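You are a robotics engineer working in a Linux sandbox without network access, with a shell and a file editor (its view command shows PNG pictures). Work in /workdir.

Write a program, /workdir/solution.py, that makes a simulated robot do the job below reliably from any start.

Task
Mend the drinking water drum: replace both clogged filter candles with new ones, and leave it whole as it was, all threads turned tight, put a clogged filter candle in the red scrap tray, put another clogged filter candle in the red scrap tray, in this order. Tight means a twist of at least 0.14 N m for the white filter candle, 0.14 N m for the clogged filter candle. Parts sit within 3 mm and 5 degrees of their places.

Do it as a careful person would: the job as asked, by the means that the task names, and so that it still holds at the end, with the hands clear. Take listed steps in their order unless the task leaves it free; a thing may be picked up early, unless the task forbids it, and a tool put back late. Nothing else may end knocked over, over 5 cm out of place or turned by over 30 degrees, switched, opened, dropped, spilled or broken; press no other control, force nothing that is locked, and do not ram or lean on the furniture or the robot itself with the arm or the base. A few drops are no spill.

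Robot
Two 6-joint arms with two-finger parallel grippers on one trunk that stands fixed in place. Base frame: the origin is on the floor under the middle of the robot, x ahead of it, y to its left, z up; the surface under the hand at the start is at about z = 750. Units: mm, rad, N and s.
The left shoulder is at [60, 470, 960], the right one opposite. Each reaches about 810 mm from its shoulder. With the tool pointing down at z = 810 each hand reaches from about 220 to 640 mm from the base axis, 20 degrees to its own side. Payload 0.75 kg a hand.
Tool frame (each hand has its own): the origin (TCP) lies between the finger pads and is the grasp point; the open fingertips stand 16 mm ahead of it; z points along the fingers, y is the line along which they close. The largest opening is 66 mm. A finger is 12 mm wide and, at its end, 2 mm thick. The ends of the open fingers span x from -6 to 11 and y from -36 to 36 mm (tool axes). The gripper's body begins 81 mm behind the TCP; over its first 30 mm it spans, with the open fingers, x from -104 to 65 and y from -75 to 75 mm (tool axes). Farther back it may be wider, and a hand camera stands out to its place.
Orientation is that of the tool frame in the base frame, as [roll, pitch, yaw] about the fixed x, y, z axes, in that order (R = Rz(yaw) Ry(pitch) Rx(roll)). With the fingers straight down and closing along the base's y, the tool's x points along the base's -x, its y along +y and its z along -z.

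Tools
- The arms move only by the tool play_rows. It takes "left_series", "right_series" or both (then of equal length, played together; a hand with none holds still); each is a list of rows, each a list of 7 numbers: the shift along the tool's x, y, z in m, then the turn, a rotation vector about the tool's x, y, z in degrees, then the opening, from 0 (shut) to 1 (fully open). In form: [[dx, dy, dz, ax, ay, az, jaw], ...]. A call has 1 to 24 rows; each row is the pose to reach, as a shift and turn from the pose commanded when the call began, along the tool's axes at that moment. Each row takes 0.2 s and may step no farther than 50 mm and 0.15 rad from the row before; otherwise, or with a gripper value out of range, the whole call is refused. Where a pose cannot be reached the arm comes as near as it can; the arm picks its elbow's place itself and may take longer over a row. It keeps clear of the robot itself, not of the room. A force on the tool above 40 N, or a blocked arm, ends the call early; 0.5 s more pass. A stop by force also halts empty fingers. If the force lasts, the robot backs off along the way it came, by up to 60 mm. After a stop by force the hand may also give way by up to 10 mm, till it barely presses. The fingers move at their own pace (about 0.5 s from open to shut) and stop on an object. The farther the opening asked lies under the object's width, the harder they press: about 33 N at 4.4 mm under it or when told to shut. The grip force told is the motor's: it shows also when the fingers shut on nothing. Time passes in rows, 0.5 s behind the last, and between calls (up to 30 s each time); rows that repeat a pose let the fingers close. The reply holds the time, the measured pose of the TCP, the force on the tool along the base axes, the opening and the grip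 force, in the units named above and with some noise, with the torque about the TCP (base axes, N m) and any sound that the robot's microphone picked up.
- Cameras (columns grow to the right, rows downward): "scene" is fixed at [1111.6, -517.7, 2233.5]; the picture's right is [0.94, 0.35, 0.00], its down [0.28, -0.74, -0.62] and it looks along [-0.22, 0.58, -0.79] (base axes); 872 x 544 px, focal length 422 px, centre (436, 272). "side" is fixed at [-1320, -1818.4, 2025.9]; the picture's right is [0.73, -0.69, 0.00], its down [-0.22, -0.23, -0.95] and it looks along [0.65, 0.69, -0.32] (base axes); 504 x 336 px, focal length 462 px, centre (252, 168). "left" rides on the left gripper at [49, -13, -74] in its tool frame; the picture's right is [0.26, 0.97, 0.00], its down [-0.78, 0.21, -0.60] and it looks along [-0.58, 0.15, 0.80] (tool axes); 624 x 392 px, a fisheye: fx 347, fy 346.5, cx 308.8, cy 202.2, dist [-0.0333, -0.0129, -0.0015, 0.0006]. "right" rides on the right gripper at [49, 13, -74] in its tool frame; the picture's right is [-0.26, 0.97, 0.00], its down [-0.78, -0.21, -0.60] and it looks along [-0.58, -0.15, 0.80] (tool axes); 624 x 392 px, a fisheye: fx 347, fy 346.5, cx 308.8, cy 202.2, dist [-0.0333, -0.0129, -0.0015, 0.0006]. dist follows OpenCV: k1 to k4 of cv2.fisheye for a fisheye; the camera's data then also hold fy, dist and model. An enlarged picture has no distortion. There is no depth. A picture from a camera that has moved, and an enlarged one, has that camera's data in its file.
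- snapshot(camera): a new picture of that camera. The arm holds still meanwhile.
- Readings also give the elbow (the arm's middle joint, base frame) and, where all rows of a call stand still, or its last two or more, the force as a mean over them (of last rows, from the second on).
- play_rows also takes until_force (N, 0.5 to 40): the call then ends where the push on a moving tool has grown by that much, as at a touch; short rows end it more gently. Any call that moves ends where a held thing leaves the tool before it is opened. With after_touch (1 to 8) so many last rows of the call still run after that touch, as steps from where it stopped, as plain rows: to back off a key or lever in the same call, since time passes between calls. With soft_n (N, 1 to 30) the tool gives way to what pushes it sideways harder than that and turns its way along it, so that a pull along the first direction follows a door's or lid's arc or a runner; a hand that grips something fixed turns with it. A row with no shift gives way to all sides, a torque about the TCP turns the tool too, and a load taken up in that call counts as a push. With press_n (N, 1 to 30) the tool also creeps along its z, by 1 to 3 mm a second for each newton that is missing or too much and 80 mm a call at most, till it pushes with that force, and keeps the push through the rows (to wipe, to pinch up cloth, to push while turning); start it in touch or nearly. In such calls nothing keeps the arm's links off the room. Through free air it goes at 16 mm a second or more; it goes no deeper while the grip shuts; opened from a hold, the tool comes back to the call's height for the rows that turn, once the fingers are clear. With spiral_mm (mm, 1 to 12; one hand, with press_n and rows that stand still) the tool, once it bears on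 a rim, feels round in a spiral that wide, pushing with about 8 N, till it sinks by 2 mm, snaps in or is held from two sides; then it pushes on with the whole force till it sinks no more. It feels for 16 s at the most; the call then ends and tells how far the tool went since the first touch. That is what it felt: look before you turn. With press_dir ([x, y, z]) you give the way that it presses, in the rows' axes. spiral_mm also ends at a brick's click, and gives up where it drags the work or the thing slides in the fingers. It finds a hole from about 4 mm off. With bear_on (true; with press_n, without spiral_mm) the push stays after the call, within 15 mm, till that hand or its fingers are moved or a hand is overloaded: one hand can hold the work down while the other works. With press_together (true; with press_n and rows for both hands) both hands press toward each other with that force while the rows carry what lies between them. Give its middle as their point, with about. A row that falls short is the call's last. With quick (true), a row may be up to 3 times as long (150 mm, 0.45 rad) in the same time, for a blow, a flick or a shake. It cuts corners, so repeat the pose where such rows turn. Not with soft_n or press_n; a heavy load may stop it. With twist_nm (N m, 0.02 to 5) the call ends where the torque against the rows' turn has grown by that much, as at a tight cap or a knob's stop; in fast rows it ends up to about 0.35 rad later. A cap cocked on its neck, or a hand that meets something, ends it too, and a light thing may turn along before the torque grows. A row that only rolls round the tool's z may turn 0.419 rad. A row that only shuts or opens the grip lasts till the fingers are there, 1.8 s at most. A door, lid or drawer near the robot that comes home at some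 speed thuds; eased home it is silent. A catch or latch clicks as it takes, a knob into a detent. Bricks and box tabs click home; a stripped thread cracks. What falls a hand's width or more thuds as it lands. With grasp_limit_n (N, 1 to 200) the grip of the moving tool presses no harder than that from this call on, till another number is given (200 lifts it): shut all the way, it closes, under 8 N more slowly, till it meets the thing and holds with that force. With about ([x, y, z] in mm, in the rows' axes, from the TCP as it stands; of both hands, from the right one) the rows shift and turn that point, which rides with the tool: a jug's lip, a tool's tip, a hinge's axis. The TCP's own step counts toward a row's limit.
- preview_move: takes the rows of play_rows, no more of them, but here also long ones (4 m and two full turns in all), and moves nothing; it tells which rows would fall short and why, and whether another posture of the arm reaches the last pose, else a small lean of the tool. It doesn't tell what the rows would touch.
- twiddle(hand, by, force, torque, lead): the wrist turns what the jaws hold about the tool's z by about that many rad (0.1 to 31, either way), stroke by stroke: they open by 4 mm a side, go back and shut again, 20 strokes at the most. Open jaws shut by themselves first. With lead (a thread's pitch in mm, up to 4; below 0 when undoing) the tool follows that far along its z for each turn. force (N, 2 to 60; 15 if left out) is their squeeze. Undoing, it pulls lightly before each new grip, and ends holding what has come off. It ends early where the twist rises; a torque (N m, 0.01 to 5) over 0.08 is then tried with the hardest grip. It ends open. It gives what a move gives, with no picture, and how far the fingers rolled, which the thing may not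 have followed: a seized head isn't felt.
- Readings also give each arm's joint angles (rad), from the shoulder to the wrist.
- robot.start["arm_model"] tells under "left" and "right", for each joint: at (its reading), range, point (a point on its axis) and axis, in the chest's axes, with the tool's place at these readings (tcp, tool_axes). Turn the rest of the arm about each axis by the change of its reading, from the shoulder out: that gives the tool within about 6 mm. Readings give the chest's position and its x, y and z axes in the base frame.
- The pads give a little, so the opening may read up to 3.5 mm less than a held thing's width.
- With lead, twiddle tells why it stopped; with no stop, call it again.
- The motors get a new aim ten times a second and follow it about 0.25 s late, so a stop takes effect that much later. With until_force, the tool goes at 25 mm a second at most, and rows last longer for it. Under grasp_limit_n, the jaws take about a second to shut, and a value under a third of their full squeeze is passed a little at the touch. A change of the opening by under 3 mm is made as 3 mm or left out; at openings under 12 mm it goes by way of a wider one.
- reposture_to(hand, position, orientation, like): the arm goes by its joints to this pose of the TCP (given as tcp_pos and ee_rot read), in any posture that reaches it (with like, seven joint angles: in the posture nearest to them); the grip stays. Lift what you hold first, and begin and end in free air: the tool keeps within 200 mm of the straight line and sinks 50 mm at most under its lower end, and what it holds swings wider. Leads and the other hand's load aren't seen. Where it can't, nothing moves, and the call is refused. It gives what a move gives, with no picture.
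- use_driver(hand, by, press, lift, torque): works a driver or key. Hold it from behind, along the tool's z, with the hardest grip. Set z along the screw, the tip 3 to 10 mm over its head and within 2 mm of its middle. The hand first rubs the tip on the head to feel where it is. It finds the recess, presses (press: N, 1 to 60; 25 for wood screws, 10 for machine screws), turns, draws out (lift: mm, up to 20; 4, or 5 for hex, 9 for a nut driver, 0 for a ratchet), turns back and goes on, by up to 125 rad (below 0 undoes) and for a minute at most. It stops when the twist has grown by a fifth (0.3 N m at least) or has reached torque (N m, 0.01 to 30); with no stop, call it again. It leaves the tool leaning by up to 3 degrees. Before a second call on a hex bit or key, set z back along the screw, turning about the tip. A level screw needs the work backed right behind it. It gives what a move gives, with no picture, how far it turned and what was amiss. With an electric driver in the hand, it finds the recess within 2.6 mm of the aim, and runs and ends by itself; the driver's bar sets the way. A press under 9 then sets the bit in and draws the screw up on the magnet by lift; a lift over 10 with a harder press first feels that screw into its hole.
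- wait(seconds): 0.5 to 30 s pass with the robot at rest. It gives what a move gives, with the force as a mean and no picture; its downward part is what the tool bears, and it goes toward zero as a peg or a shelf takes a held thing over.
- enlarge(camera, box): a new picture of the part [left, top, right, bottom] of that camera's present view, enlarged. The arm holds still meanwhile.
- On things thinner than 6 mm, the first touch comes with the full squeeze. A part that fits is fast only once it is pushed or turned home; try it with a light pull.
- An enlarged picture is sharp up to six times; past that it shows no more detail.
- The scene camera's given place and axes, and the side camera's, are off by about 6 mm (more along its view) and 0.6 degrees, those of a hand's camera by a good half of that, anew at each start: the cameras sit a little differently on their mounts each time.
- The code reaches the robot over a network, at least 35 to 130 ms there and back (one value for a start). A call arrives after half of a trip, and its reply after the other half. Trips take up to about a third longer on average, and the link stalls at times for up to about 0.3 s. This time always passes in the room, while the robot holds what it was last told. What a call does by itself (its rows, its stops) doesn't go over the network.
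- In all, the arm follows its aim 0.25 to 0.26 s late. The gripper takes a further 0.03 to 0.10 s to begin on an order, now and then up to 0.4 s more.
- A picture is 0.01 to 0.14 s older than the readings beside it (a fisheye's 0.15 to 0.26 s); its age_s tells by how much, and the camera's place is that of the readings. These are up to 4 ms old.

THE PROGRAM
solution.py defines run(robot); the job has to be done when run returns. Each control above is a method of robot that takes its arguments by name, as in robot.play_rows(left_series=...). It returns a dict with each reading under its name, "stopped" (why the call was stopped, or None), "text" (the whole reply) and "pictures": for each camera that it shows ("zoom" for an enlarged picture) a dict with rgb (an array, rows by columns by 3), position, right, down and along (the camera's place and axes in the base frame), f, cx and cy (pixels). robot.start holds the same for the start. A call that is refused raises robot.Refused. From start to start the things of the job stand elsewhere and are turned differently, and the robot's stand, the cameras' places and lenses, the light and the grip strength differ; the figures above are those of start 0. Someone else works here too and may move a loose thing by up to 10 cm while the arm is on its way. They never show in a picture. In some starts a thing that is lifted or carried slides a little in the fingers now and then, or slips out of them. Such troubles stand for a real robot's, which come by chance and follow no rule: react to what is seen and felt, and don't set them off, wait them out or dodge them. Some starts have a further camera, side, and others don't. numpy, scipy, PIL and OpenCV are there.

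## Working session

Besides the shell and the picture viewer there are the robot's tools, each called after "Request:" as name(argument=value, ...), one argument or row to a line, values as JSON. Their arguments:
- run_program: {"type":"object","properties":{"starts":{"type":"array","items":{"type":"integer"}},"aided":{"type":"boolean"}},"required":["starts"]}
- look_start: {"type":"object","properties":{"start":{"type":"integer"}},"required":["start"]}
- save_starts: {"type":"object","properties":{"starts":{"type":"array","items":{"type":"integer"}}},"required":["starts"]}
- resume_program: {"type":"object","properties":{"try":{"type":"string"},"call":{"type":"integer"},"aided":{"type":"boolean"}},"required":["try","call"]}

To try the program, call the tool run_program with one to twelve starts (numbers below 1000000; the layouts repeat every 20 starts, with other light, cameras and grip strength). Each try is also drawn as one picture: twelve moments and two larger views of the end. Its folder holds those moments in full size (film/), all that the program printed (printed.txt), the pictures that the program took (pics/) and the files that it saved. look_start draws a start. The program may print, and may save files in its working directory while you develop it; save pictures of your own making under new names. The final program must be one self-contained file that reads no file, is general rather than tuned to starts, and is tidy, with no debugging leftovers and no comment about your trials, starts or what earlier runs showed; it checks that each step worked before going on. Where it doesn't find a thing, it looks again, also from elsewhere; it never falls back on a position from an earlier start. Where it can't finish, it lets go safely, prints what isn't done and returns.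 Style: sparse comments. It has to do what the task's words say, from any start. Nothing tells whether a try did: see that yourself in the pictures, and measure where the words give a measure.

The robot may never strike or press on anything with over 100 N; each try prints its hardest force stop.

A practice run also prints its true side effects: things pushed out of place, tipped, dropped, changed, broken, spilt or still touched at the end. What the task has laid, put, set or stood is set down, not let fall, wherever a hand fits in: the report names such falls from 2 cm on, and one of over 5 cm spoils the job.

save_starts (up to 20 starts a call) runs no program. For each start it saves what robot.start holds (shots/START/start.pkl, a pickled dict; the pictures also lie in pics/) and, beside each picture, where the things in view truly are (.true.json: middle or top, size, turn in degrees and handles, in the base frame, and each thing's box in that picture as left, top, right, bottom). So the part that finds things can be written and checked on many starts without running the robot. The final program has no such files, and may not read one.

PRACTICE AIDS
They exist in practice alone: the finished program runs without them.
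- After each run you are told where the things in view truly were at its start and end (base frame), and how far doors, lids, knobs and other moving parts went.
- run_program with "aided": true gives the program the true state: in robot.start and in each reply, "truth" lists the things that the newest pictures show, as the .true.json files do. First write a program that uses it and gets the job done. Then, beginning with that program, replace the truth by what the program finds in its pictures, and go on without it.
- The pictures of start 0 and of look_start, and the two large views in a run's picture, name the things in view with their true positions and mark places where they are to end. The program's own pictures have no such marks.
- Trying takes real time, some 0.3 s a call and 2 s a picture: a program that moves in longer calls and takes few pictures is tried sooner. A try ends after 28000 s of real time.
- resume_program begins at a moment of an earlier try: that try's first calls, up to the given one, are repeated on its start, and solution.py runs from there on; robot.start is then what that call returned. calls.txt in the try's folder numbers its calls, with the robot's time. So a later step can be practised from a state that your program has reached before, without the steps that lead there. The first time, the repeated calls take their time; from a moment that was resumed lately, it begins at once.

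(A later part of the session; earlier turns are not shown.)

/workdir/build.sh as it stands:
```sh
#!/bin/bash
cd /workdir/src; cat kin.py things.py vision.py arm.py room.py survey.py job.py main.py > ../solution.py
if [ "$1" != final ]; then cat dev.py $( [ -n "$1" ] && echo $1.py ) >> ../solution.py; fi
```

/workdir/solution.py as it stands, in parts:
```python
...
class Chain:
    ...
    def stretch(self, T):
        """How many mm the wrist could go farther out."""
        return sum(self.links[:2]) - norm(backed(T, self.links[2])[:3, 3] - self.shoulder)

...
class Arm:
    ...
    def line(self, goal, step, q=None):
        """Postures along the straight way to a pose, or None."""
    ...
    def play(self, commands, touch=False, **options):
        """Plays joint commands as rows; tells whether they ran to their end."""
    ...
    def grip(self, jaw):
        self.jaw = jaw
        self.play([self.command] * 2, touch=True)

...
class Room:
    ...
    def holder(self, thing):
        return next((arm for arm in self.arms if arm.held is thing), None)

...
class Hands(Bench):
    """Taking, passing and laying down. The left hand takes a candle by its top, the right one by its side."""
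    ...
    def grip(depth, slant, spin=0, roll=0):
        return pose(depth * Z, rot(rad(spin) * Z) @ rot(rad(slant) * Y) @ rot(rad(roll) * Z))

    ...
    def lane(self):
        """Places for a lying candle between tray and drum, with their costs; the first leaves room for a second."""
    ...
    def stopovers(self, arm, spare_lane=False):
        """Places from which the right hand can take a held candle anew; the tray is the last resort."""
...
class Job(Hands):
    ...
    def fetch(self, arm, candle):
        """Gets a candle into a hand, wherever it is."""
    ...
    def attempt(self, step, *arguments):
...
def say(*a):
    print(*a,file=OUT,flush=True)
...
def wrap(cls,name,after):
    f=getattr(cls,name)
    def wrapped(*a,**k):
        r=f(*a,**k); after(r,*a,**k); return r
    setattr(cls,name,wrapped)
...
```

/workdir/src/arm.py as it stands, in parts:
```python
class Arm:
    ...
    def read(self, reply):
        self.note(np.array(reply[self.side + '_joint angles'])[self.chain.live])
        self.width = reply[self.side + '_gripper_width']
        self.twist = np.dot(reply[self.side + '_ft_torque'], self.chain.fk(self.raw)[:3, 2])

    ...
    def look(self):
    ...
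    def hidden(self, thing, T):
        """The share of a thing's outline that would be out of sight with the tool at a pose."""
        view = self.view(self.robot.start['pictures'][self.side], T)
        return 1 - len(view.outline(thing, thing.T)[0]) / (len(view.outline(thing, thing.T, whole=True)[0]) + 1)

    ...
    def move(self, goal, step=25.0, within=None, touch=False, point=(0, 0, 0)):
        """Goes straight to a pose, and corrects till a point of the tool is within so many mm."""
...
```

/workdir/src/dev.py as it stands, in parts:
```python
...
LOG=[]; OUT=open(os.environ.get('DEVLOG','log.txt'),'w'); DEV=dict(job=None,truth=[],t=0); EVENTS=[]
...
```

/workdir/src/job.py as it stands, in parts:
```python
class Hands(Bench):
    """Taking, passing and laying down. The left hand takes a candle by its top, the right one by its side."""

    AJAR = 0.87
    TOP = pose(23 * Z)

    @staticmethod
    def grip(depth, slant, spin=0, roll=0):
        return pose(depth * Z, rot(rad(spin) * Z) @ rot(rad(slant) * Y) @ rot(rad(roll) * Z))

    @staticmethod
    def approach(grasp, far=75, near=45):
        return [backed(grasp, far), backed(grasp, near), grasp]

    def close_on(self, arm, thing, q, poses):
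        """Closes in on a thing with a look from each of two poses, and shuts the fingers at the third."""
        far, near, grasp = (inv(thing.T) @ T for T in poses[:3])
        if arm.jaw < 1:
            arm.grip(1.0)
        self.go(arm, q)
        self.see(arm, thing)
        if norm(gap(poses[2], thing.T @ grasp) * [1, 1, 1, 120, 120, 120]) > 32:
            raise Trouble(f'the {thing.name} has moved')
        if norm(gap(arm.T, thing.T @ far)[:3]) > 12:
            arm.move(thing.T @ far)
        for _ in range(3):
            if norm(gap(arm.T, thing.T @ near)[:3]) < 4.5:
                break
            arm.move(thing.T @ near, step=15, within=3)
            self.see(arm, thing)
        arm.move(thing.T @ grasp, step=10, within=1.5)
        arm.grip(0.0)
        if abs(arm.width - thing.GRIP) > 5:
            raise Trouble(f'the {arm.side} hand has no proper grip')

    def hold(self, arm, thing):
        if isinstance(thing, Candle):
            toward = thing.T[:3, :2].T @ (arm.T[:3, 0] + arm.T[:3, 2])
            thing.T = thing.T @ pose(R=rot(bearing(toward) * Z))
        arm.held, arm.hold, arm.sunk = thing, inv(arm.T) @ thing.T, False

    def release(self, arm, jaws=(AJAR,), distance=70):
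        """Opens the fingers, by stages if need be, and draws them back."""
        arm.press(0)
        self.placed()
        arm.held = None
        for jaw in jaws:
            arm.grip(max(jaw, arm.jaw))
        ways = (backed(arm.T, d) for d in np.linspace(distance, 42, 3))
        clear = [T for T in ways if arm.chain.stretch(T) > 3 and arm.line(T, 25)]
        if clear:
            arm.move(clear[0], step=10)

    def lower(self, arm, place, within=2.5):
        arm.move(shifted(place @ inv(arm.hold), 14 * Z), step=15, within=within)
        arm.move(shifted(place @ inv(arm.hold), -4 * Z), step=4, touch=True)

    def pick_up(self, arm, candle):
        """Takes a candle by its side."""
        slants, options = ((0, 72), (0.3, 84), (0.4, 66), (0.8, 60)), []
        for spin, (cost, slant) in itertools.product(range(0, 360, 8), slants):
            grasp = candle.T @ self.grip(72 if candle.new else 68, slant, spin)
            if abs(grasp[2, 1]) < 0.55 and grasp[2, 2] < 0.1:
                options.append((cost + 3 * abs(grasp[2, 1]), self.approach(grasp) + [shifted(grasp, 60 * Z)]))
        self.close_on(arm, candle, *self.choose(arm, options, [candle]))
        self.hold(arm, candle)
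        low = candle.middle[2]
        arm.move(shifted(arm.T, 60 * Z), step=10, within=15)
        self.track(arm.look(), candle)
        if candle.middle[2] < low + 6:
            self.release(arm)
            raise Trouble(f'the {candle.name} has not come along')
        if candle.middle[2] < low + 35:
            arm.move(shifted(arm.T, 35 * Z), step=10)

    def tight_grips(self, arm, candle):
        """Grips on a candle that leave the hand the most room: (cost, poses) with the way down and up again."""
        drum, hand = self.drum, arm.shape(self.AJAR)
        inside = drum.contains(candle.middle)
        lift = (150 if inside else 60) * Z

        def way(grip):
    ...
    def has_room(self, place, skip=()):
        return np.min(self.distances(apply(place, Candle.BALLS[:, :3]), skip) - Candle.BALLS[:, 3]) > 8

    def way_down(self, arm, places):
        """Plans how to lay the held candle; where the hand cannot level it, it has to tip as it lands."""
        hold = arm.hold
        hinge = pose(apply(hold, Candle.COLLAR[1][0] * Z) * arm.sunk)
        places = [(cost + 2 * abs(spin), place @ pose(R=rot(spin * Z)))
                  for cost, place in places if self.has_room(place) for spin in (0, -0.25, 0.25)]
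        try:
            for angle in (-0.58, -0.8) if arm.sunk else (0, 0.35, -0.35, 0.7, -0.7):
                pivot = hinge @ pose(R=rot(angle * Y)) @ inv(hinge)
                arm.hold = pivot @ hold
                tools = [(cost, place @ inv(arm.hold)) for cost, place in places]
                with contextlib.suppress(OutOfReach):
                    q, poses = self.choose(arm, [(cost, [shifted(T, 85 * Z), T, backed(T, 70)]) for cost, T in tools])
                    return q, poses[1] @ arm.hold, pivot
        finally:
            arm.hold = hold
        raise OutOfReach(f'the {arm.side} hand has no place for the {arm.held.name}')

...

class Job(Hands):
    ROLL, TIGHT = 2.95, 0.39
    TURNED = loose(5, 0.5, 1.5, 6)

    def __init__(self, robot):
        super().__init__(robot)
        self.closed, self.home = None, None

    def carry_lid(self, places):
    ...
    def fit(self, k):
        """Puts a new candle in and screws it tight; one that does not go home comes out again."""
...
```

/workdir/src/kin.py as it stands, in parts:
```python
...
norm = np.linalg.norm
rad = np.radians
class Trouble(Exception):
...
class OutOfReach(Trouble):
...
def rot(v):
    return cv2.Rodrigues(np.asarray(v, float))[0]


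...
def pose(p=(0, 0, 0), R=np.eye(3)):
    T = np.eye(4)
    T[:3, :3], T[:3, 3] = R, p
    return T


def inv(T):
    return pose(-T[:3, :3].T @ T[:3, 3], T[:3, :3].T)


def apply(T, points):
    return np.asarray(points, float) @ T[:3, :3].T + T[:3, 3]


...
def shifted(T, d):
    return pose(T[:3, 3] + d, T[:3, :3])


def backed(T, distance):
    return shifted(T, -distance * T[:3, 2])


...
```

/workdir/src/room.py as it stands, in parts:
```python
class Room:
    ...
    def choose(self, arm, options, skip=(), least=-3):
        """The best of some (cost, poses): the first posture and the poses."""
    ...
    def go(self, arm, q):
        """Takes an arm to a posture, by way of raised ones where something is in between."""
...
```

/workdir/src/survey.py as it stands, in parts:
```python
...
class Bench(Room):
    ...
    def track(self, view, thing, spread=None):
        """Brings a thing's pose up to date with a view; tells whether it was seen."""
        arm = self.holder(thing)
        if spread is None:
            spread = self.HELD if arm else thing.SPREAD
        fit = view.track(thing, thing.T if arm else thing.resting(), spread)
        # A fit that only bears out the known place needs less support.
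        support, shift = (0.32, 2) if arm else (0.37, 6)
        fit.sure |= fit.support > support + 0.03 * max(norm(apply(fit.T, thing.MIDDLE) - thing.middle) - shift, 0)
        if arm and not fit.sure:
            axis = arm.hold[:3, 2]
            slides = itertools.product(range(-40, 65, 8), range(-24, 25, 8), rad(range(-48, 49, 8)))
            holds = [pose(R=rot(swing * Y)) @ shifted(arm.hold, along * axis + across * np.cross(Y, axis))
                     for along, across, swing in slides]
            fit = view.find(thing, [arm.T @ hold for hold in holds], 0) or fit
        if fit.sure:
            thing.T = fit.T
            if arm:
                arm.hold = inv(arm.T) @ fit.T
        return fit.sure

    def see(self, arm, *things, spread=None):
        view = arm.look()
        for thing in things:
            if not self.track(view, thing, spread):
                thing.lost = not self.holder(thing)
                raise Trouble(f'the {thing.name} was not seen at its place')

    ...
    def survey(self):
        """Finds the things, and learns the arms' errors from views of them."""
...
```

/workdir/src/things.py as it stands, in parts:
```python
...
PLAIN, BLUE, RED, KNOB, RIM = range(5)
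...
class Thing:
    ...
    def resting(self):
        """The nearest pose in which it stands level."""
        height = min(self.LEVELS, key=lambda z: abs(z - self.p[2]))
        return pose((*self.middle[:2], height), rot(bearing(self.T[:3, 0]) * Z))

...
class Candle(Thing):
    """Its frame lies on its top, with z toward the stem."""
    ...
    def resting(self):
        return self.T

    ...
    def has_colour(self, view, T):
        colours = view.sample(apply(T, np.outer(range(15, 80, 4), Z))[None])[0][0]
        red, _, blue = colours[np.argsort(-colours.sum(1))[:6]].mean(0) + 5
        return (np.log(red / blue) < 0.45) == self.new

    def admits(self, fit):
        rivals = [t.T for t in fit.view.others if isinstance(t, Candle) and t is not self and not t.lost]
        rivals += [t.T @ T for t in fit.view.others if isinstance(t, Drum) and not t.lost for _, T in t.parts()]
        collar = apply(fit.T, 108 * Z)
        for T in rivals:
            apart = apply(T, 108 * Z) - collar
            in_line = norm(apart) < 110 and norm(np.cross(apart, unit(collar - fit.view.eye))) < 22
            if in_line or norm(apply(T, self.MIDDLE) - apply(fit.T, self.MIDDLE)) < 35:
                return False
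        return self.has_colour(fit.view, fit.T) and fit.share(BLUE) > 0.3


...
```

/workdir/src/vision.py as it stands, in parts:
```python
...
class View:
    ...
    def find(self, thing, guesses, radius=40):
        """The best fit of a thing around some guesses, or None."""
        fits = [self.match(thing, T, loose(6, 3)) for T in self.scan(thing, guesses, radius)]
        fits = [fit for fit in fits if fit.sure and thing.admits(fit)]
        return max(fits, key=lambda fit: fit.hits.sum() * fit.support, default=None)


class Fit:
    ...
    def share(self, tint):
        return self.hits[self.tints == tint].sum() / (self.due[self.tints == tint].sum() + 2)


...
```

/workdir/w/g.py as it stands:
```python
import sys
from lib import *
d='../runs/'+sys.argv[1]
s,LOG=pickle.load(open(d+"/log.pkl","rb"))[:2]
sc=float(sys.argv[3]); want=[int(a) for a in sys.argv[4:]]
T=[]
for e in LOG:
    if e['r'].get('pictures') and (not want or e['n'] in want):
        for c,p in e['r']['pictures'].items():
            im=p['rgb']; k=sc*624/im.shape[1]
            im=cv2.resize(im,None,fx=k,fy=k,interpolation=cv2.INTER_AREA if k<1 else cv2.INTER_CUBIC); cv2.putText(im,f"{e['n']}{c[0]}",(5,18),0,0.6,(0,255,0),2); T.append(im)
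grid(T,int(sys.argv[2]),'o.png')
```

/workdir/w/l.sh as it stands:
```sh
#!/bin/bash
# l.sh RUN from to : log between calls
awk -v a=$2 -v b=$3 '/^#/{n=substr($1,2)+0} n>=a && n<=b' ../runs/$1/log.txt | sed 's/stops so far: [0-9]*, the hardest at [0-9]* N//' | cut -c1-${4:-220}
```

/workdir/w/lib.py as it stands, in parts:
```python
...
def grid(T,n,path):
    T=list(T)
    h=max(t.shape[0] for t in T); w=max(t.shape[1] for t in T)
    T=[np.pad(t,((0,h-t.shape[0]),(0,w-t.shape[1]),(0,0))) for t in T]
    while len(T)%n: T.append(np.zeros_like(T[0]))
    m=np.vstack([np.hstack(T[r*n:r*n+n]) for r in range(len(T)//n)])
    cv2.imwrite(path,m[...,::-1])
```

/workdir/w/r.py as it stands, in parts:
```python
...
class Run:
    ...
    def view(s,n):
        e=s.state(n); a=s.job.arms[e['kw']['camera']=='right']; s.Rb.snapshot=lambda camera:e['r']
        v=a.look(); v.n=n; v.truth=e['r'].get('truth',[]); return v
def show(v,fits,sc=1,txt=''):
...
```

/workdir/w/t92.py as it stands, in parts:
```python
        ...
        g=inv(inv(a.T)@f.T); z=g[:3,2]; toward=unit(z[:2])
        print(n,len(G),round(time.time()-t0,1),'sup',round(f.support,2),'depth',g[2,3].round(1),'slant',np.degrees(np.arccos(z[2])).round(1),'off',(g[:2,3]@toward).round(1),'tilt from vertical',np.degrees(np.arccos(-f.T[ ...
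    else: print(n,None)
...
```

```bash
cd /workdir/w && ./l.sh 030_start131 176 250 200
```

```text
#176 t381.9 close_on.move r 6 [387.5, -343.7, 820.8] q [-0.    0.37  2.62  2.24  0.95  0.17] F [-5.6, -2.5, 7.4] tw -0.07 w 65.9
#177 t382.9 close_on.move r 2 [388.6, -342.8, 819.9] q [0.01 0.38 2.62 2.26 0.95 0.17] F [-4.8, -1.1, 6.0] tw -0.05 w 65.9
#178 t383.9 close_on.move r 2 [386.3, -343.1, 818.7] q [-0.    0.38  2.62  2.23  0.95  0.2 ] F [-6.3, 2.5, 6.7] tw 0.02 w 65.9
#179 t384.9 close_on.move r 2 [387.9, -345.4, 818.5] q [-0.    0.38  2.62  2.25  0.95  0.18] F [4.5, 1.4, 5.3] tw -0.0 w 65.9
#180 t386.7 close_on.grip r 2 [387.3, -345.1, 818.3] q [-0.    0.38  2.62  2.26  0.95  0.17] F [2.8, -0.5, 3.1] tw -0.11 w 44.9
#181 t388.7 pick_up.move r 7 [385.2, -345.1, 876.0] q [-0.01  0.1   2.63  2.06  0.8   0.5 ] F [-1.9, -1.2, -12.7] tw 0.05 w 44.9
#182 SNAP r take.pick_up
     track new0 0.35/142 [ 384.3 -338.1  873.3] tilt 1.5 moved [  0.5   1.  -12.9] UNSURE
     find new0 0.84/159 [ 383.8 -338.8  861.1] tilt 0.9
#183 t402.1 pick_up.move r 5 [384.8, -344.8, 911.9] q [-0.01 -0.06  2.62  1.89  0.73  0.73] F [-0.2, -2.4, -12.6] tw 0.04 w 44.9
#184 SNAP r pass_to.passable
     track new0 0.84/161 [ 383.2 -339.   896.1] tilt 1.1 moved [0. 0. 0.] 
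#185 SNAP r pass_to.lay
     track new0 0.84/158 [ 385.2 -339.2  898.3] tilt 1.4 moved [-0.  0. -0.] 
     plan [ 0.69  0.65  1.34 -0.02  0.61  0.04] [ 500. -108.  844.] [ 0.41  0.32 -0.86]
#186 t414.1 lay.go r 8 [388.4, -344.3, 996.3] q [-0.   -0.31  2.61  1.89  0.73  0.73] F [7.5, -2.2, -8.4] tw 0.07 w 44.9
#187 t419.6 lay.go r 24 [481.9, -180.4, 903.5] q [0.47 0.36 1.74 0.58 0.65 0.27] F [-11.6, -6.9, 0.0] tw 0.08 w 44.9
#188 t422.8 lay.go r 13 [527.4, -88.6, 862.1] q [0.68 0.66 1.35 0.   0.61 0.07] F [-8.7, -8.2, 1.0] tw 0.1 w 43.3
#189 SNAP r pass_to.lay
     track new0 0.75/144 [539.4 -78.6 863.8] tilt 84.0 moved [0.6 0.3 4.6] 
#190 t424.9 lower.move r 6 [528.9, -88.7, 792.8] q [0.68 0.76 1.47 0.06 0.3  0.01] F [2.1, 2.3, 3.6] tw -0.06 w 43.3
#191 t425.9 lower.move r 2 [531.8, -86.1, 795.2] q [0.68 0.76 1.46 0.01 0.28 0.06] F [-9.6, -9.0, 4.3] tw 0.01 w 43.3
#192 t427.7 lower.move r 6 [531.7, -84.3, 780.5] q [0.68 0.79 1.46 0.02 0.25 0.04] F [-11.6, -9.7, 6.6] tw -0.06 w 43.3
#193 t428.7 release.press r 2 [531.8, -84.2, 780.5] q [0.68 0.79 1.46 0.02 0.25 0.04] F [-2.9, -2.3, 0.5] tw 0.08 w 43.3
#194 t429.9 release.grip r 2 [531.5, -85.0, 780.0] q [0.68 0.79 1.46 0.01 0.25 0.06] F [-5.9, -6.7, -0.1] tw 0.1 w 51.1
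#195 t431.0 release.grip r 2 [531.5, -84.8, 780.1] q [0.68 0.79 1.46 0.01 0.25 0.06] F [-5.4, -5.9, 1.2] tw 0.06 w 51.1
#196 t432.2 release.grip r 2 [532.2, -84.0, 780.5] q [0.68 0.79 1.46 0.01 0.25 0.06] F [6.2, 4.8, 1.0] tw -0.01 w 65.9
#197 t434.4 release.move r 8 [496.0, -113.1, 822.5] q [0.69 0.59 1.67 0.01 0.27 0.06] F [12.1, 8.6, -7.8] tw 0.06 w 65.9
#198 SNAP r lay.see
     track new0 0.72/141 [542.  -73.1 784.1] tilt 88.0 moved [ 1.2  1.9 -0. ] 
     plan [ 0.69  0.78  1.1   0.    0.92 -0.  ] [549. -68. 844.] [ 0.26  0.22 -0.94]
#199 t438.1 close_on.go r 13 [537.5, -76.8, 931.9] q [0.68 0.65 1.1  0.02 0.9  0.04] F [-16.3, -12.7, -3.0] tw -0.04 w 65.9
#200 t439.9 close_on.go r 6 [530.6, -82.0, 857.3] q [0.68 0.78 1.1  0.04 0.91 0.02] F [-13.5, -11.0, 1.4] tw 0.07 w 65.9
#201 SNAP r close_on.see
     track new0 0.88/125 [542.7 -72.9 783.9] tilt 88.2 moved [ 0.6  0.3 -0.2] 
#202 t441.6 close_on.move r 4 [540.7, -75.0, 829.3] q [0.68 0.86 1.03 0.01 0.88 0.07] F [-16.4, -14.1, 1.8] tw 0.04 w 65.9
#203 t442.6 close_on.move r 2 [536.9, -75.2, 826.1] q [0.68 0.86 1.04 0.03 0.89 0.05] F [2.0, 1.1, 2.8] tw -0.04 w 65.9
#204 SNAP r close_on.see
     track new0 0.87/157 [543.3 -73.9 783.7] tilt 88.0 moved [ 0.6 -1.  -0.2] 
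#205 t444.6 close_on.move r 6 [549.4, -67.2, 783.4] q [0.68 0.99 0.93 0.03 0.87 0.04] F [-17.4, -13.5, 3.2] tw -0.06 w 65.9
#206 t445.7 close_on.move r 2 [551.9, -67.8, 782.3] q [0.68 0.99 0.94 0.02 0.85 0.07] F [9.3, 8.7, -4.7] tw 0.02 w 65.9
#207 t446.7 close_on.move r 2 [552.4, -70.9, 782.1] q [0.68 0.99 0.94 0.02 0.86 0.04] F [0.2, 1.1, -6.8] tw -0.05 w 65.9
#208 t447.7 close_on.move r 2 [549.8, -64.2, 786.8] q [0.68 0.99 0.93 0.03 0.86 0.04] F [-1.7, -0.5, -7.4] tw -0.03 w 65.9
#209 t449.0 close_on.grip r 2 [550.5, -63.5, 787.8] q [0.68 0.99 0.93 0.03 0.86 0.04] F [12.8, 10.6, -1.2] tw -0.05 w 44.9
#210 t451.0 pick_up.move r 7 [548.3, -64.4, 842.1] q [0.69 0.9  0.9  0.03 0.98 0.04] F [1.6, -0.2, -9.5] tw -0.0 w 44.9
#211 SNAP r pass_to.pick_up
     track new0 0.86/143 [539.3 -73.8 839.6] tilt 88.7 moved [-1.5  0.6  0.9] 
#212 t456.7 hand_over.go r 23 [414.1, -84.2, 924.3] q [0.57 0.53 1.46 0.84 1.13 1.29] F [13.7, 9.3, -6.0] tw -0.1 w 47.2
#213 t458.5 hand_over.go r 6 [406.0, -89.3, 861.4] q [0.57 0.65 1.46 0.84 1.13 1.3 ] F [1.7, 1.2, 2.4] tw -0.04 w 47.2
#214 t459.5 hand_over.press r 2 [406.0, -89.3, 861.3] q [0.57 0.65 1.46 0.84 1.13 1.31] F [-1.4, -1.5, -3.7] tw 0.02 w 47.2
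#215 SNAP r hand_over.passable
     track new0 0.10/168 [395.  -84.3 864.3] tilt 29.2 moved [-3.7  0.6 -2.7] UNSURE
     find new0 None
!! TROUBLE the new candle has slid in the fingers ['fit', 'put_in', 'fetch', 'pass_to', 'hand_over']
#216 t470.9 recover.move r 3 [405.1, -91.3, 867.5] q [0.57 0.64 1.45 0.82 1.16 1.33] F [-1.7, -0.1, -9.6] tw 0.02 w 47.2
== fit [0] try 1 t470.9
#217 SNAP r pass_to.passable
     track new0 0.12/143 [395.8 -85.4 872.4] tilt 27.4 moved [-2.2  0.3 -1.2] UNSURE
     find new0 None
#218 SNAP r pass_to.lay
     track new0 0.21/158 [386.7 -83.  888.1] tilt 37.7 moved [-14.2   1.9   6.8] UNSURE
     find new0 None
     plan [ 0.72  0.79  1.01 -0.    1.01  0.02] [502. -83. 852.] [ 0.24  0.21 -0.95]
#219 t514.4 lay.go r 24 [517.9, -65.8, 866.9] q [0.72 0.79 1.02 0.02 1.   0.04] F [-15.0, -15.1, -0.3] tw 0.11 w 46.4
#220 SNAP r pass_to.lay
     track new0 0.28/138 [513.4 -75.5 864.7] tilt 83.0 moved [ 4.9 -1.3  0.5] UNSURE
     find new0 None
#221 t532.4 lower.move r 6 [535.5, -57.5, 855.7] q [0.71 0.81 1.06 0.03 0.83 0.07] F [-1.9, -0.8, 27.6] tw -0.12 w 45.6
#222 t534.0 lower.move r 5 [531.8, -59.2, 840.7] q [0.71 0.82 1.08 0.02 0.82 0.04] F [2.3, -1.5, 38.4] tw -0.13 w 46.0
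#223 t535.4 lower.move r 4 [525.7, -65.0, 831.8] q [0.71 0.83 1.09 0.03 0.84 0.06] F [-1.1, -5.4, 36.5] tw -0.17 w 46.0
#224 t537.1 lower.move r 5 [531.9, -59.1, 829.3] q [0.71 0.85 1.06 0.02 0.83 0.07] F [-12.8, -15.8, 27.6] tw -0.17 w 45.6
#225 t538.5 lower.move r 4 [523.5, -63.9, 819.9] q [0.71 0.85 1.08 0.02 0.84 0.05] F [11.1, 3.6, 32.4] tw -0.17 w 45.6
#226 t539.8 lower.move r 3 [523.4, -63.9, 818.7] q [0.71 0.85 1.09 0.03 0.84 0.04] F [-0.3, -8.0, 31.0] tw -0.3 w 45.6
#227 t542.6 lower.move r 11 [525.9, -61.9, 816.9] q [0.71 0.85 1.1  0.03 0.8  0.07] F [-2.4, -0.5, 1.1] tw -0.07 w 45.6  stopped in row 11 (right hand): the force on the tool passed its limit at 40 N 
#228 t543.7 release.press r 2 [525.9, -62.0, 816.9] q [0.71 0.85 1.1  0.03 0.8  0.07] F [16.5, 14.5, 2.1] tw 0.06 w 45.6 
#229 t544.9 release.grip r 2 [523.4, -64.2, 813.4] q [0.71 0.85 1.11 0.03 0.8  0.07] F [8.7, 7.1, -0.5] tw -0.01 w 51.5 
#230 t546.0 release.grip r 2 [523.3, -64.3, 813.3] q [0.71 0.85 1.11 0.03 0.8  0.07] F [2.2, 2.5, -1.7] tw 0.01 w 51.5 
#231 t547.2 release.grip r 2 [523.2, -64.4, 813.2] q [0.71 0.85 1.11 0.03 0.8  0.07] F [8.5, 7.5, -0.6] tw 0.01 w 65.5 
#232 t549.4 release.move r 8 [498.8, -84.3, 884.8] q [0.71 0.64 1.25 0.03 0.88 0.07] F [16.0, 12.7, -3.7] tw 0.01 w 65.5 
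#233 SNAP r lay.see
     track new0 0.07/102 [511.1 -73.5 784.8] tilt 89.5 moved [0.4 1.5 0.8] UNSURE
!! TROUBLE the new candle was not seen at its place ['fit', 'put_in', 'fetch', 'pass_to', 'lay', 'see']
== fit [0] try 2 t549.4
     plan [0.55 0.45 1.15 0.36 1.44 0.48] [ 454. -145. 1011.] [-0.09  0.35 -0.93]
#234 t551.6 go.anchor r 0 [499.3, -85.0, 884.9] q [0.71 0.64 1.25 0.02 0.88 0.07] F [2.0, 0.8, 0.7] tw 0.05 w 65.5 
#235 t554.4 look_at.go r 11 [455.9, -142.1, 1008.5] q [0.55 0.46 1.15 0.39 1.42 0.54] F [0.5, 1.4, -7.8] tw -0.05 w 65.5 
#236 SNAP r seek.look_at
     find new0 0.79/69 [579.8 -16.1 782.8] tilt 87.4
     track new0 0.79/69 [579.9 -16.  782.5] tilt 86.9 moved [ 0.1  0.1 -0.3] 
     track drum 0.77/109 [470.1 198.9 837.1] tilt 0.6 yaw 88.4 moved [-7.7  1.7 -1. ] 
     gauge [201.8  -0.6]
     plan [ 0.72  0.86  1.05 -0.03  0.66  0.04] [586. -11. 843.] [ 0.42  0.35 -0.84]
#237 t560.6 close_on.go r 13 [554.6, -35.0, 846.1] q [ 0.72  0.85  1.05 -0.    0.65  0.06] F [-10.8, -10.9, 3.0] tw 0.09 w 65.5 
#238 SNAP r close_on.see
     track new0 0.85/126 [579.1 -19.4 783.9] tilt 88.0 moved [-0.8 -3.3  1.5] 
#239 t562.0 close_on.move r 3 [569.7, -30.9, 821.8] q [ 0.72  0.96  0.91 -0.02  0.7   0.13] F [-17.8, -15.8, 1.5] tw 0.03 w 65.5 
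#240 SNAP r close_on.see
     track new0 0.82/150 [577.8 -17.7 784.2] tilt 87.7 moved [-1.3  1.6  0.3] 
#241 t564.1 close_on.move r 6 [585.4, -11.7, 785.6] q [0.71 1.15 0.68 0.01 0.74 0.06] F [-23.0, -18.7, 3.4] tw -0.07 w 65.5 
#242 t565.3 close_on.grip r 2 [586.1, -10.9, 785.4] q [0.71 1.16 0.66 0.01 0.75 0.06] F [-23.5, -19.6, 3.7] tw 0.05 w 45.2 
#243 t567.4 pick_up.move r 7 [585.3, -11.6, 838.5] q [0.71 1.09 0.61 0.02 0.88 0.06] F [8.5, 6.9, -8.0] tw 0.03 w 45.2 
#244 SNAP r take.pick_up
     track new0 0.69/134 [575.8 -17.9 836.6] tilt 88.3 moved [-1.   0.6  0.5] 
#245 SNAP r pass_to.passable
     track new0 0.71/134 [575.8 -17.9 837. ] tilt 88.3 moved [-0. -0.  0.] 
#246 t574.0 hand_over.go r 24 [446.4, -47.6, 899.7] q [0.65 0.77 1.02 0.56 1.29 1.62] F [19.0, 14.8, -5.9] tw -0.06 w 45.2 
#247 t575.0 hand_over.go r 2 [443.5, -48.1, 900.4] q [0.65 0.77 1.02 0.56 1.3  1.63] F [8.9, 7.0, -7.4] tw -0.06 w 45.2 
#248 t576.1 hand_over.press r 2 [443.5, -48.6, 900.5] q [0.65 0.76 1.02 0.56 1.3  1.64] F [-0.9, 0.4, -2.9] tw 0.01 w 45.2 
#249 SNAP r hand_over.passable
     track new0 0.72/132 [439.  -46.4 905.6] tilt 30.4 moved [-0.1  0.1  0. ] 
     plan [ 0.9   0.45  1.21  0.1   0.96 -0.2 ] [429. -28. 940.] [ 0.24 -0.44 -0.86]
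#250 t577.6 close_on.grip l 2 [328.2, 391.0, 1286.0] q [ 0.3  -0.5   1.41 -0.02  1.5   0.01] F [-2.8, 0.4, -4.3] tw 0.05 w 65.9 
```

```bash
cd /workdir/w && python3 g.py 030_start125 3 0.8 641 644 653 && cp o.png o1.png && python3 g.py 030_start131 3 0.8 211 215 220 && python3 -c "
from PIL import Image
a,b=Image.open('o1.png'),Image.open('o.png'); c=Image.new('RGB',(a.width,a.height+b.height)); c.paste(a,(0,0)); c.paste(b,(0,a.height)); c.save('o.png')"
```

```text
(no output)
```

View /workdir/w/o.png

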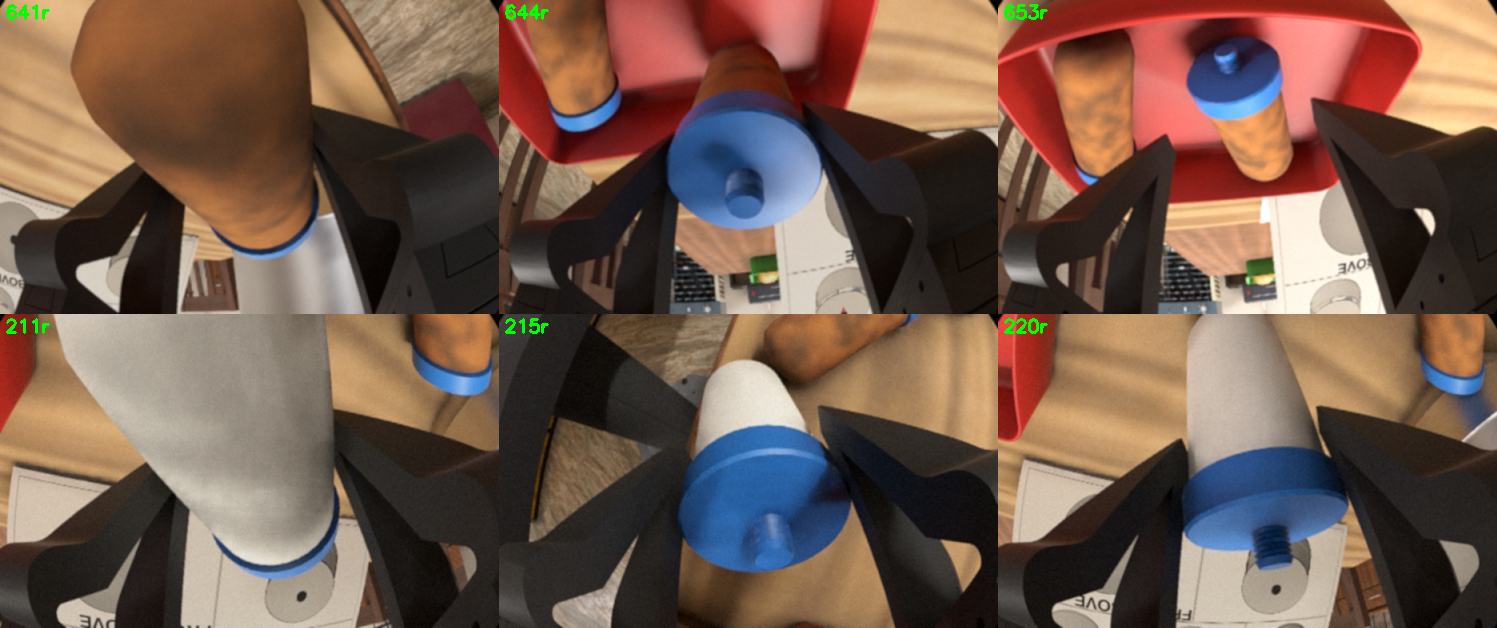

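```bash
cd /workdir; cd w && cat > t101.py <<'E'
from r import *
def holds_all(arm,sd=10,sa=10,sx=10):
    return [backed(pose(R=rot(rad(swing)*Y))@pose(across*X),depth) for depth in range(10,115,sd) for swing in range(-180,180,sa) for across in range(-20,21,sx)]
T=[]
for name,ns in (('030_start125',(641,644)),('030_start131',(211,215,217,218,220))):
    R=Run(name); J=R.job
    for n in ns:
        v=R.view(n); arm=J.right; c=arm.held; t=time.time()
        f=v.find(c,[arm.T@h for h in holds_all(arm)],0)
        if f:
            h=inv(arm.T)@f.T; g=inv(h)[:3,3]
            print(name,n,'w',arm.width,round(f.support,2),'axis in tool',h[:3,2].round(2),'tcp in candle: off',round(norm(g[:2]),1),'depth',round(g[2]),'collar in tool',apply(h,108*Z).round(),'tilt',np.degrees(np.arccos(f.T[2,2])).round(),round(time.time()-t,1),'s')
        else: print(name,n,None)
        T.append(show(v,[f] if f else []))
grid(T,4,'o.png')
E
timeout 550 python3 t101.py
```

```text
030_start125 641 w 44.0 0.84 axis in tool [-0.91 -0.02  0.41] tcp in candle: off 1.4 depth 69 collar in tool [-36.   0.  17.] tilt 88.0 16.8 s
030_start125 644 None
030_start131 211 w 44.9 0.86 axis in tool [-0.95  0.01  0.32] tcp in candle: off 1.5 depth 74 collar in tool [-31.   1.  12.] tilt 89.0 18.6 s
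030_start131 215 w 47.2 0.89 axis in tool [-0.05  0.06 -1.  ] tcp in candle: off 11.6 depth 102 collar in tool [-12.   0.  -6.] tilt 44.0 16.8 s
030_start131 217 w 47.2 0.88 axis in tool [-0.04  0.07 -1.  ] tcp in candle: off 11.6 depth 102 collar in tool [-12.   0.  -6.] tilt 44.0 17.7 s
030_start131 218 w 47.2 0.89 axis in tool [-0.03  0.06 -1.  ] tcp in candle: off 11.6 depth 102 collar in tool [-12.   0.  -6.] tilt 43.0 18.2 s
030_start131 220 w 46.4 0.81 axis in tool [-0.44  0.03 -0.9 ] tcp in candle: off 10.9 depth 99 collar in tool [-14.   1.  -4.] tilt 8.0 16.3 s
```

View /workdir/w/o.png

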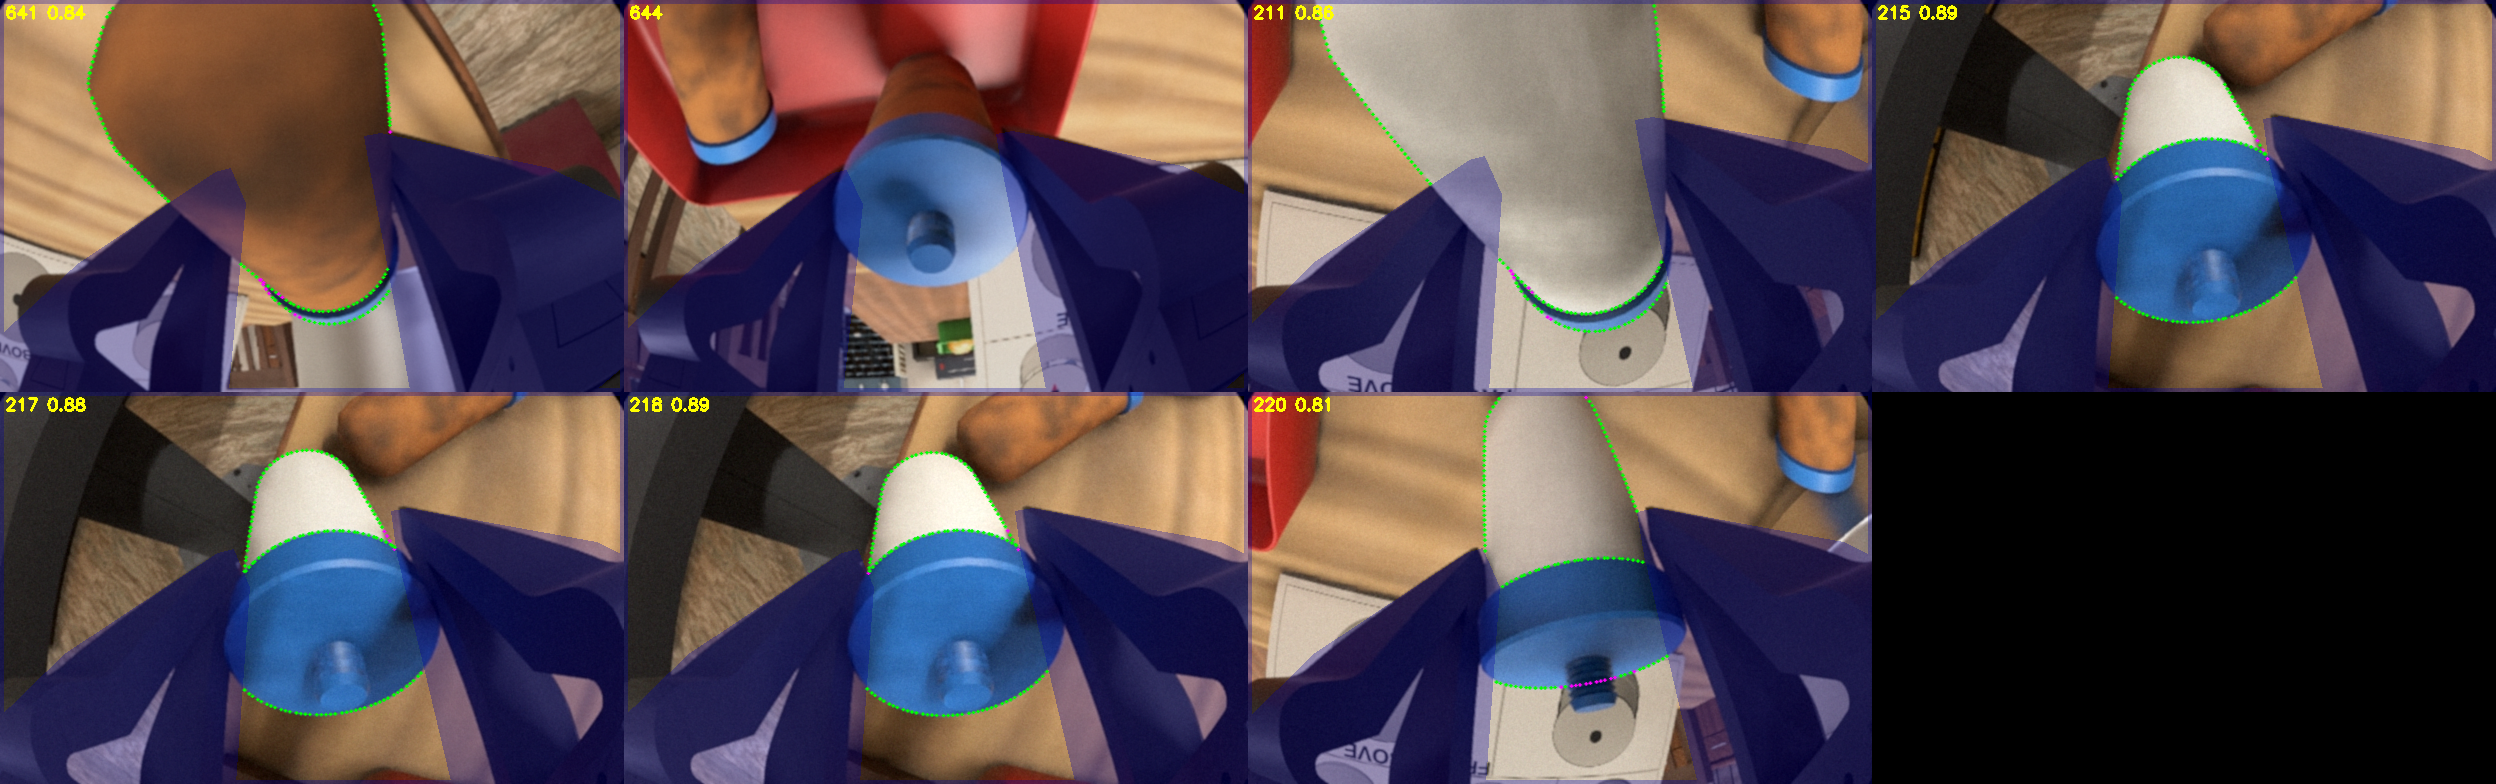

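```bash
cd /workdir && python3 - <<'E'
def edit(p,pairs):
    s=open(p).read()
    for old,new in pairs:
        assert s.count(old)==1,old
        s=s.replace(old,new)
    open(p,'w').write(s)
edit('src/survey.py',[("itertools.product(range(-40, 65, 8), range(-24, 25, 8), rad(range(-48, 49, 8)))",
"itertools.product(range(-45, 64, 9), range(-18, 19, 9), rad(range(-135, 136, 9)))")])
edit('src/things.py',[("        return self.has_colour(fit.view, fit.T) and fit.share(BLUE) > 0.3",
"        return (fit.view.arm.held is self or self.has_colour(fit.view, fit.T)) and fit.share(BLUE) > 0.3")])
s=open('src/job.py').read()
a=s.index("    def way_down(self, arm, places):"); b=s.index("class Job(Hands):")
s=s[:a]+'''    @staticmethod
    def seating(arm):
        """The depth and the slant of a hand's grip on its candle."""
        return inv(arm.hold)[2, 3], np.arctan2(-arm.hold[0, 2], arm.hold[2, 2])

    def swings(self, arm, slant):
        """The holds by which the candle swings between the fingers to another slant."""
        hinge = pose(apply(arm.hold, Candle.COLLAR[1][0] * Z) * arm.sunk)
        angle = (self.seating(arm)[1] - slant + np.pi) % (2 * np.pi) - np.pi
        return [hinge @ pose(R=rot(a * Y)) @ inv(hinge) @ arm.hold
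                for a in np.linspace(0, angle, int(abs(angle) / 0.2) + 1)]

    def way_down(self, arm, places):
        """Plans how to lay the held candle; where the hand cannot level it, it has to tip as it lands."""
        hold, (depth, slant) = arm.hold, self.seating(arm)
        # Held by its collar, a candle dangles.
        hang = (depth - 22) * (depth > 92)
        slants = rad([70, 82, 94, -90]) if hang or arm.sunk else slant + rad([0, -20, 20, -40, 40])
        places = [(cost + 2 * abs(spin), place @ pose(R=rot(spin * Z)))
                  for cost, place in places if self.has_room(place) for spin in (0, -0.25, 0.25)]
        try:
            for slant, level in [(slant, self.swings(arm, slant)[-1]) for slant in slants]:
                arm.hold, options = level, []
                for cost, place in places:
                    T = place @ inv(level)
                    options.append((cost, [shifted(T, 85 * Z + hang * (Z - place[:3, 2])), T, backed(T, 70)]))
                with contextlib.suppress(OutOfReach):
                    q, poses = self.choose(arm, options)
                    return q, poses[1] @ level, slant
        finally:
            arm.hold = hold
        raise OutOfReach(f'the {arm.side} hand has no place for the {arm.held.name}')

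    def tip(self, arm, place, slant):
        """Stands the held candle's lower end at its place, and tips the candle about it."""
        *holds, level = self.swings(arm, slant)
        T = place @ inv(level)
        end = min(Candle.BALLS[[0, 3], :3], key=lambda p: apply(T @ arm.hold, p)[2])
        arc = [shifted(T, apply(place, end) - apply(T @ hold, end)) for hold in holds]
        if arc:
            arm.move(shifted(arc[0], 20 * Z), step=15, within=4)
        for T in arc:
            arm.move(T, step=8, touch=True)
        arm.hold = level

    def lay(self, arm, places, tray=None):
        """Lays the held candle at the best of some (cost, pose), on the board or in a tray."""
        candle = arm.held
        self.track(arm.look(), candle)
        depth = self.seating(arm)[0]
        q, place, slant = self.way_down(arm, places)
        self.go(arm, q)
        self.track(arm.look(), candle)
        if abs(self.seating(arm)[0] - depth) > 12:
            raise Trouble(f'the {candle.name} has slid in the fingers')
        if tray and arm.hidden(tray, arm.T) < 0.7:
            place = inv(tray.resting()) @ place
            self.see(arm, tray)
            place = tray.resting() @ place
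        self.tip(arm, place, slant)
        self.lower(arm, place)
        eased = max(0.78, (arm.width + 5.5) / 66)
        self.release(arm, (0.64, 0.7) * arm.sunk + (eased, eased, self.AJAR if tray else 1.0))
        candle.T, candle.fallen = place, False
        self.see(arm, candle)


'''+s[b:]
open('src/job.py','w').write(s)
E
cd w && cat > t102.py <<'E'
# re-run the in-hand search on every recorded event where a held thing was not sure
from r import *
for name in sys.argv[1:]:
    R=Run(name); J=R.job; done=set()
    for e in R.EV:
        if e['kind']!='find' or e['n'] in done: continue
        L=R.LOG[e['n']-1]; side=L['kw'].get('camera')
        if not side or L['arms'][side]['held']!=e['tag']: continue
        done.add(e['n'])
        v=R.view(e['n']); arm=J.arms[side=='right']; c=arm.held; t=time.time()
        ok=J.track(v,c); d,s=J.seating(arm)
        print(name,e['n'],e['tag'],'w',arm.width,'old',e['support'] and round(e['support'],2),'new',ok,'depth',round(d),'slant',round(np.degrees(s)),'diff',e['T'] is not None and round(norm(c.middle-apply(e['T'],c.MIDDLE)),1),round(time.time()-t),'s',flush=True)
    del R
E
(timeout 570 python3 t102.py 030_start125 030_start131 029_start0 029_start1 029_start2 029_start5 029_start7 > a.txt 2>&1 &  timeout 570 python3 t102.py 029_start10 029_start11 029_start12 029_start19 029_start30 029_start32 029_start39 028_start121 > b.txt 2>&1; wait); cat a.txt b.txt
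```

```text
030_start125 644 clogged0 w 49.1 old None new True depth 110 slant 179 diff False 20 s
030_start131 182 new0 w 44.9 old 0.84 new True depth 47 slant 59 diff 0.0 21 s
030_start131 215 new0 w 47.2 old None new True depth 102 slant 177 diff False 19 s
030_start131 217 new0 w 47.2 old None new True depth 102 slant 178 diff False 21 s
030_start131 218 new0 w 47.2 old None new True depth 102 slant 179 diff False 20 s
030_start131 220 new0 w 46.4 old None new True depth 99 slant 154 diff False 20 s
029_start0 189 new0 w 44.3 old 0.85 new True depth 28 slant 60 diff 0.0 19 s
029_start1 332 new0 w 44.5 old 0.89 new True depth 31 slant 60 diff 0.0 20 s
029_start2 514 new1 w 44.0 old 0.89 new True depth 28 slant 60 diff 0.0 20 s
029_start5 702 new1 w 43.6 old 0.78 new True depth 32 slant 60 diff 0.0 21 s
029_start7 674 new1 w 43.7 old 0.86 new True depth 21 slant 60 diff 0.0 18 s
029_start11 209 new0 w 44.5 old 0.84 new True depth 12 slant 59 diff 0.0 18 s
029_start12 503 new1 w 44.8 old 0.86 new True depth 11 slant 60 diff 0.0 21 s
029_start30 352 new0 w 43.5 old 0.87 new True depth 10 slant 61 diff 0.0 19 s
029_start32 208 new0 w 43.8 old 0.86 new True depth 10 slant 61 diff 0.0 23 s
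028_start121 183 new0 w 44.0 old None new True depth 12 slant 59 diff False 20 s
028_start121 187 new0 w 43.7 old None new True depth 15 slant 93 diff False 21 s
028_start121 193 new0 w 43.7 old None new True depth 15 slant 92 diff False 21 s
028_start121 197 new0 w 43.7 old None new True depth 15 slant 92 diff False 20 s
028_start121 201 new0 w 43.7 old None new True depth 15 slant 91 diff False 20 s
028_start121 206 new0 w 43.7 old None new True depth 14 slant 91 diff False 16 s
028_start121 210 new0 w 43.7 old None new True depth 14 slant 90 diff False 20 s
028_start121 214 new0 w 43.7 old None new False depth 73 slant 60 diff False 15 s
028_start121 218 new0 w 43.7 old None new False depth 73 slant 60 diff False 15 s
028_start121 222 new0 w 43.7 old None new True depth 14 slant 87 diff False 13 s
028_start121 226 new0 w 43.7 old None new True depth 14 slant 86 diff False 13 s
028_start121 231 new0 w 43.7 old None new True depth 14 slant 86 diff False 16 s
028_start121 235 new0 w 43.7 old None new True depth 14 slant 85 diff False 15 s
028_start121 239 new0 w 43.7 old None new True depth 14 slant 84 diff False 15 s
028_start121 244 new0 w 43.7 old None new True depth 14 slant 84 diff False 15 s
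028_start121 249 new0 w 43.7 old None new True depth 14 slant 82 diff False 15 s
```

```bash
cd /workdir && cat > src/m15.py <<'E'
DEV['most']=14
_rng={}
def rng(s): return _rng.setdefault('r',np.random.default_rng(int(abs(s.robot.start['left_tcp_pos'][0])*100+abs(s.robot.start['right_tcp_pos'][1])*1000)))
_hold=Job.hold
def hold(s,arm,c):
    _hold(s,arm,c)
    if DEV.pop('collar',0) and arm is s.right:
        r=rng(s); d=r.uniform(99,110); blind=r.random()<.5; say('   COLLAR',round(d),'blind',blind)
        goal=shifted(arm.T,(d-inv(arm.hold)[2,3])*c.T[:3,2]+r.uniform(0,6)*Z)
        if arm.chain.stretch(goal)<3: say('   (no reach)'); return
        arm.held=None; arm.grip(1.0); arm.move(goal,step=10,within=3); arm.grip(0); arm.held=c
        DEV['blind']=blind; DEV['swing']=1
Job.hold=hold
_track=Job.track
def track(s,view,t,spread=None):
    if DEV.get('blind') and s.holder(t): return True
    return _track(s,view,t,spread)
Job.track=track
_go=Job.go
def go(s,arm,q):
    if arm.held and DEV.pop('swing',0):
        DEV['blind']=False
        up=shifted(arm.T,70*Z)
        if arm.line(up,25): arm.move(up)
        arm.play([arm.command]*8,touch=True,grasp_limit_n=float(rng(s).uniform(3,6))); arm.play([arm.command]*4,touch=True,grasp_limit_n=200); say('   SWUNG w',arm.width)
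    _go(s,arm,q)
Job.go=go
wrap(Job,'seating',lambda r,*a:None); Job.seating=staticmethod(Hands.seating)
wrap(Job,'way_down',lambda r,s,arm,p:say('     way_down seat',np.round([s.seating(arm)[0],np.degrees(s.seating(arm)[1])]),'to',round(np.degrees(r[2]))))
def plain_run(robot):
    job=Job(robot); job.attempt(job.survey)
    for k in (0,1):
        c=job.new[k]
        def aside():
            job.fetch(job.right,c); job.lay(job.right,job.stopovers(job.right) if k==0 else job.lane())
        job.attempt(aside)
        DEV['collar']=1; DEV['blind']=False
        def again():
            if DEV.get('collar') or job.holder(c) or c.lost: aside()
        job.attempt(again)
        DEV['collar']=1; DEV['blind']=False
        job.attempt(job.scrap,c)
    job.attempt(job.clear)
E
./build.sh && cd w && timeout 400 python3 fake.py 3 | tail -3; cd .. && ./build.sh m15 && python3 -c "import ast;ast.parse(open('solution.py').read())"
```

```text
Done.
3 t 846 calls 542 {'new0': [0, np.float64(2.220446049250313e-16)], 'new1': [1, 0]} {'lid': [0.0, -0.0, 210.0], 'clogged0': [-4.0, -43.0, 25.0], 'clogged1': [4.0, 43.0, 25.0]}
```

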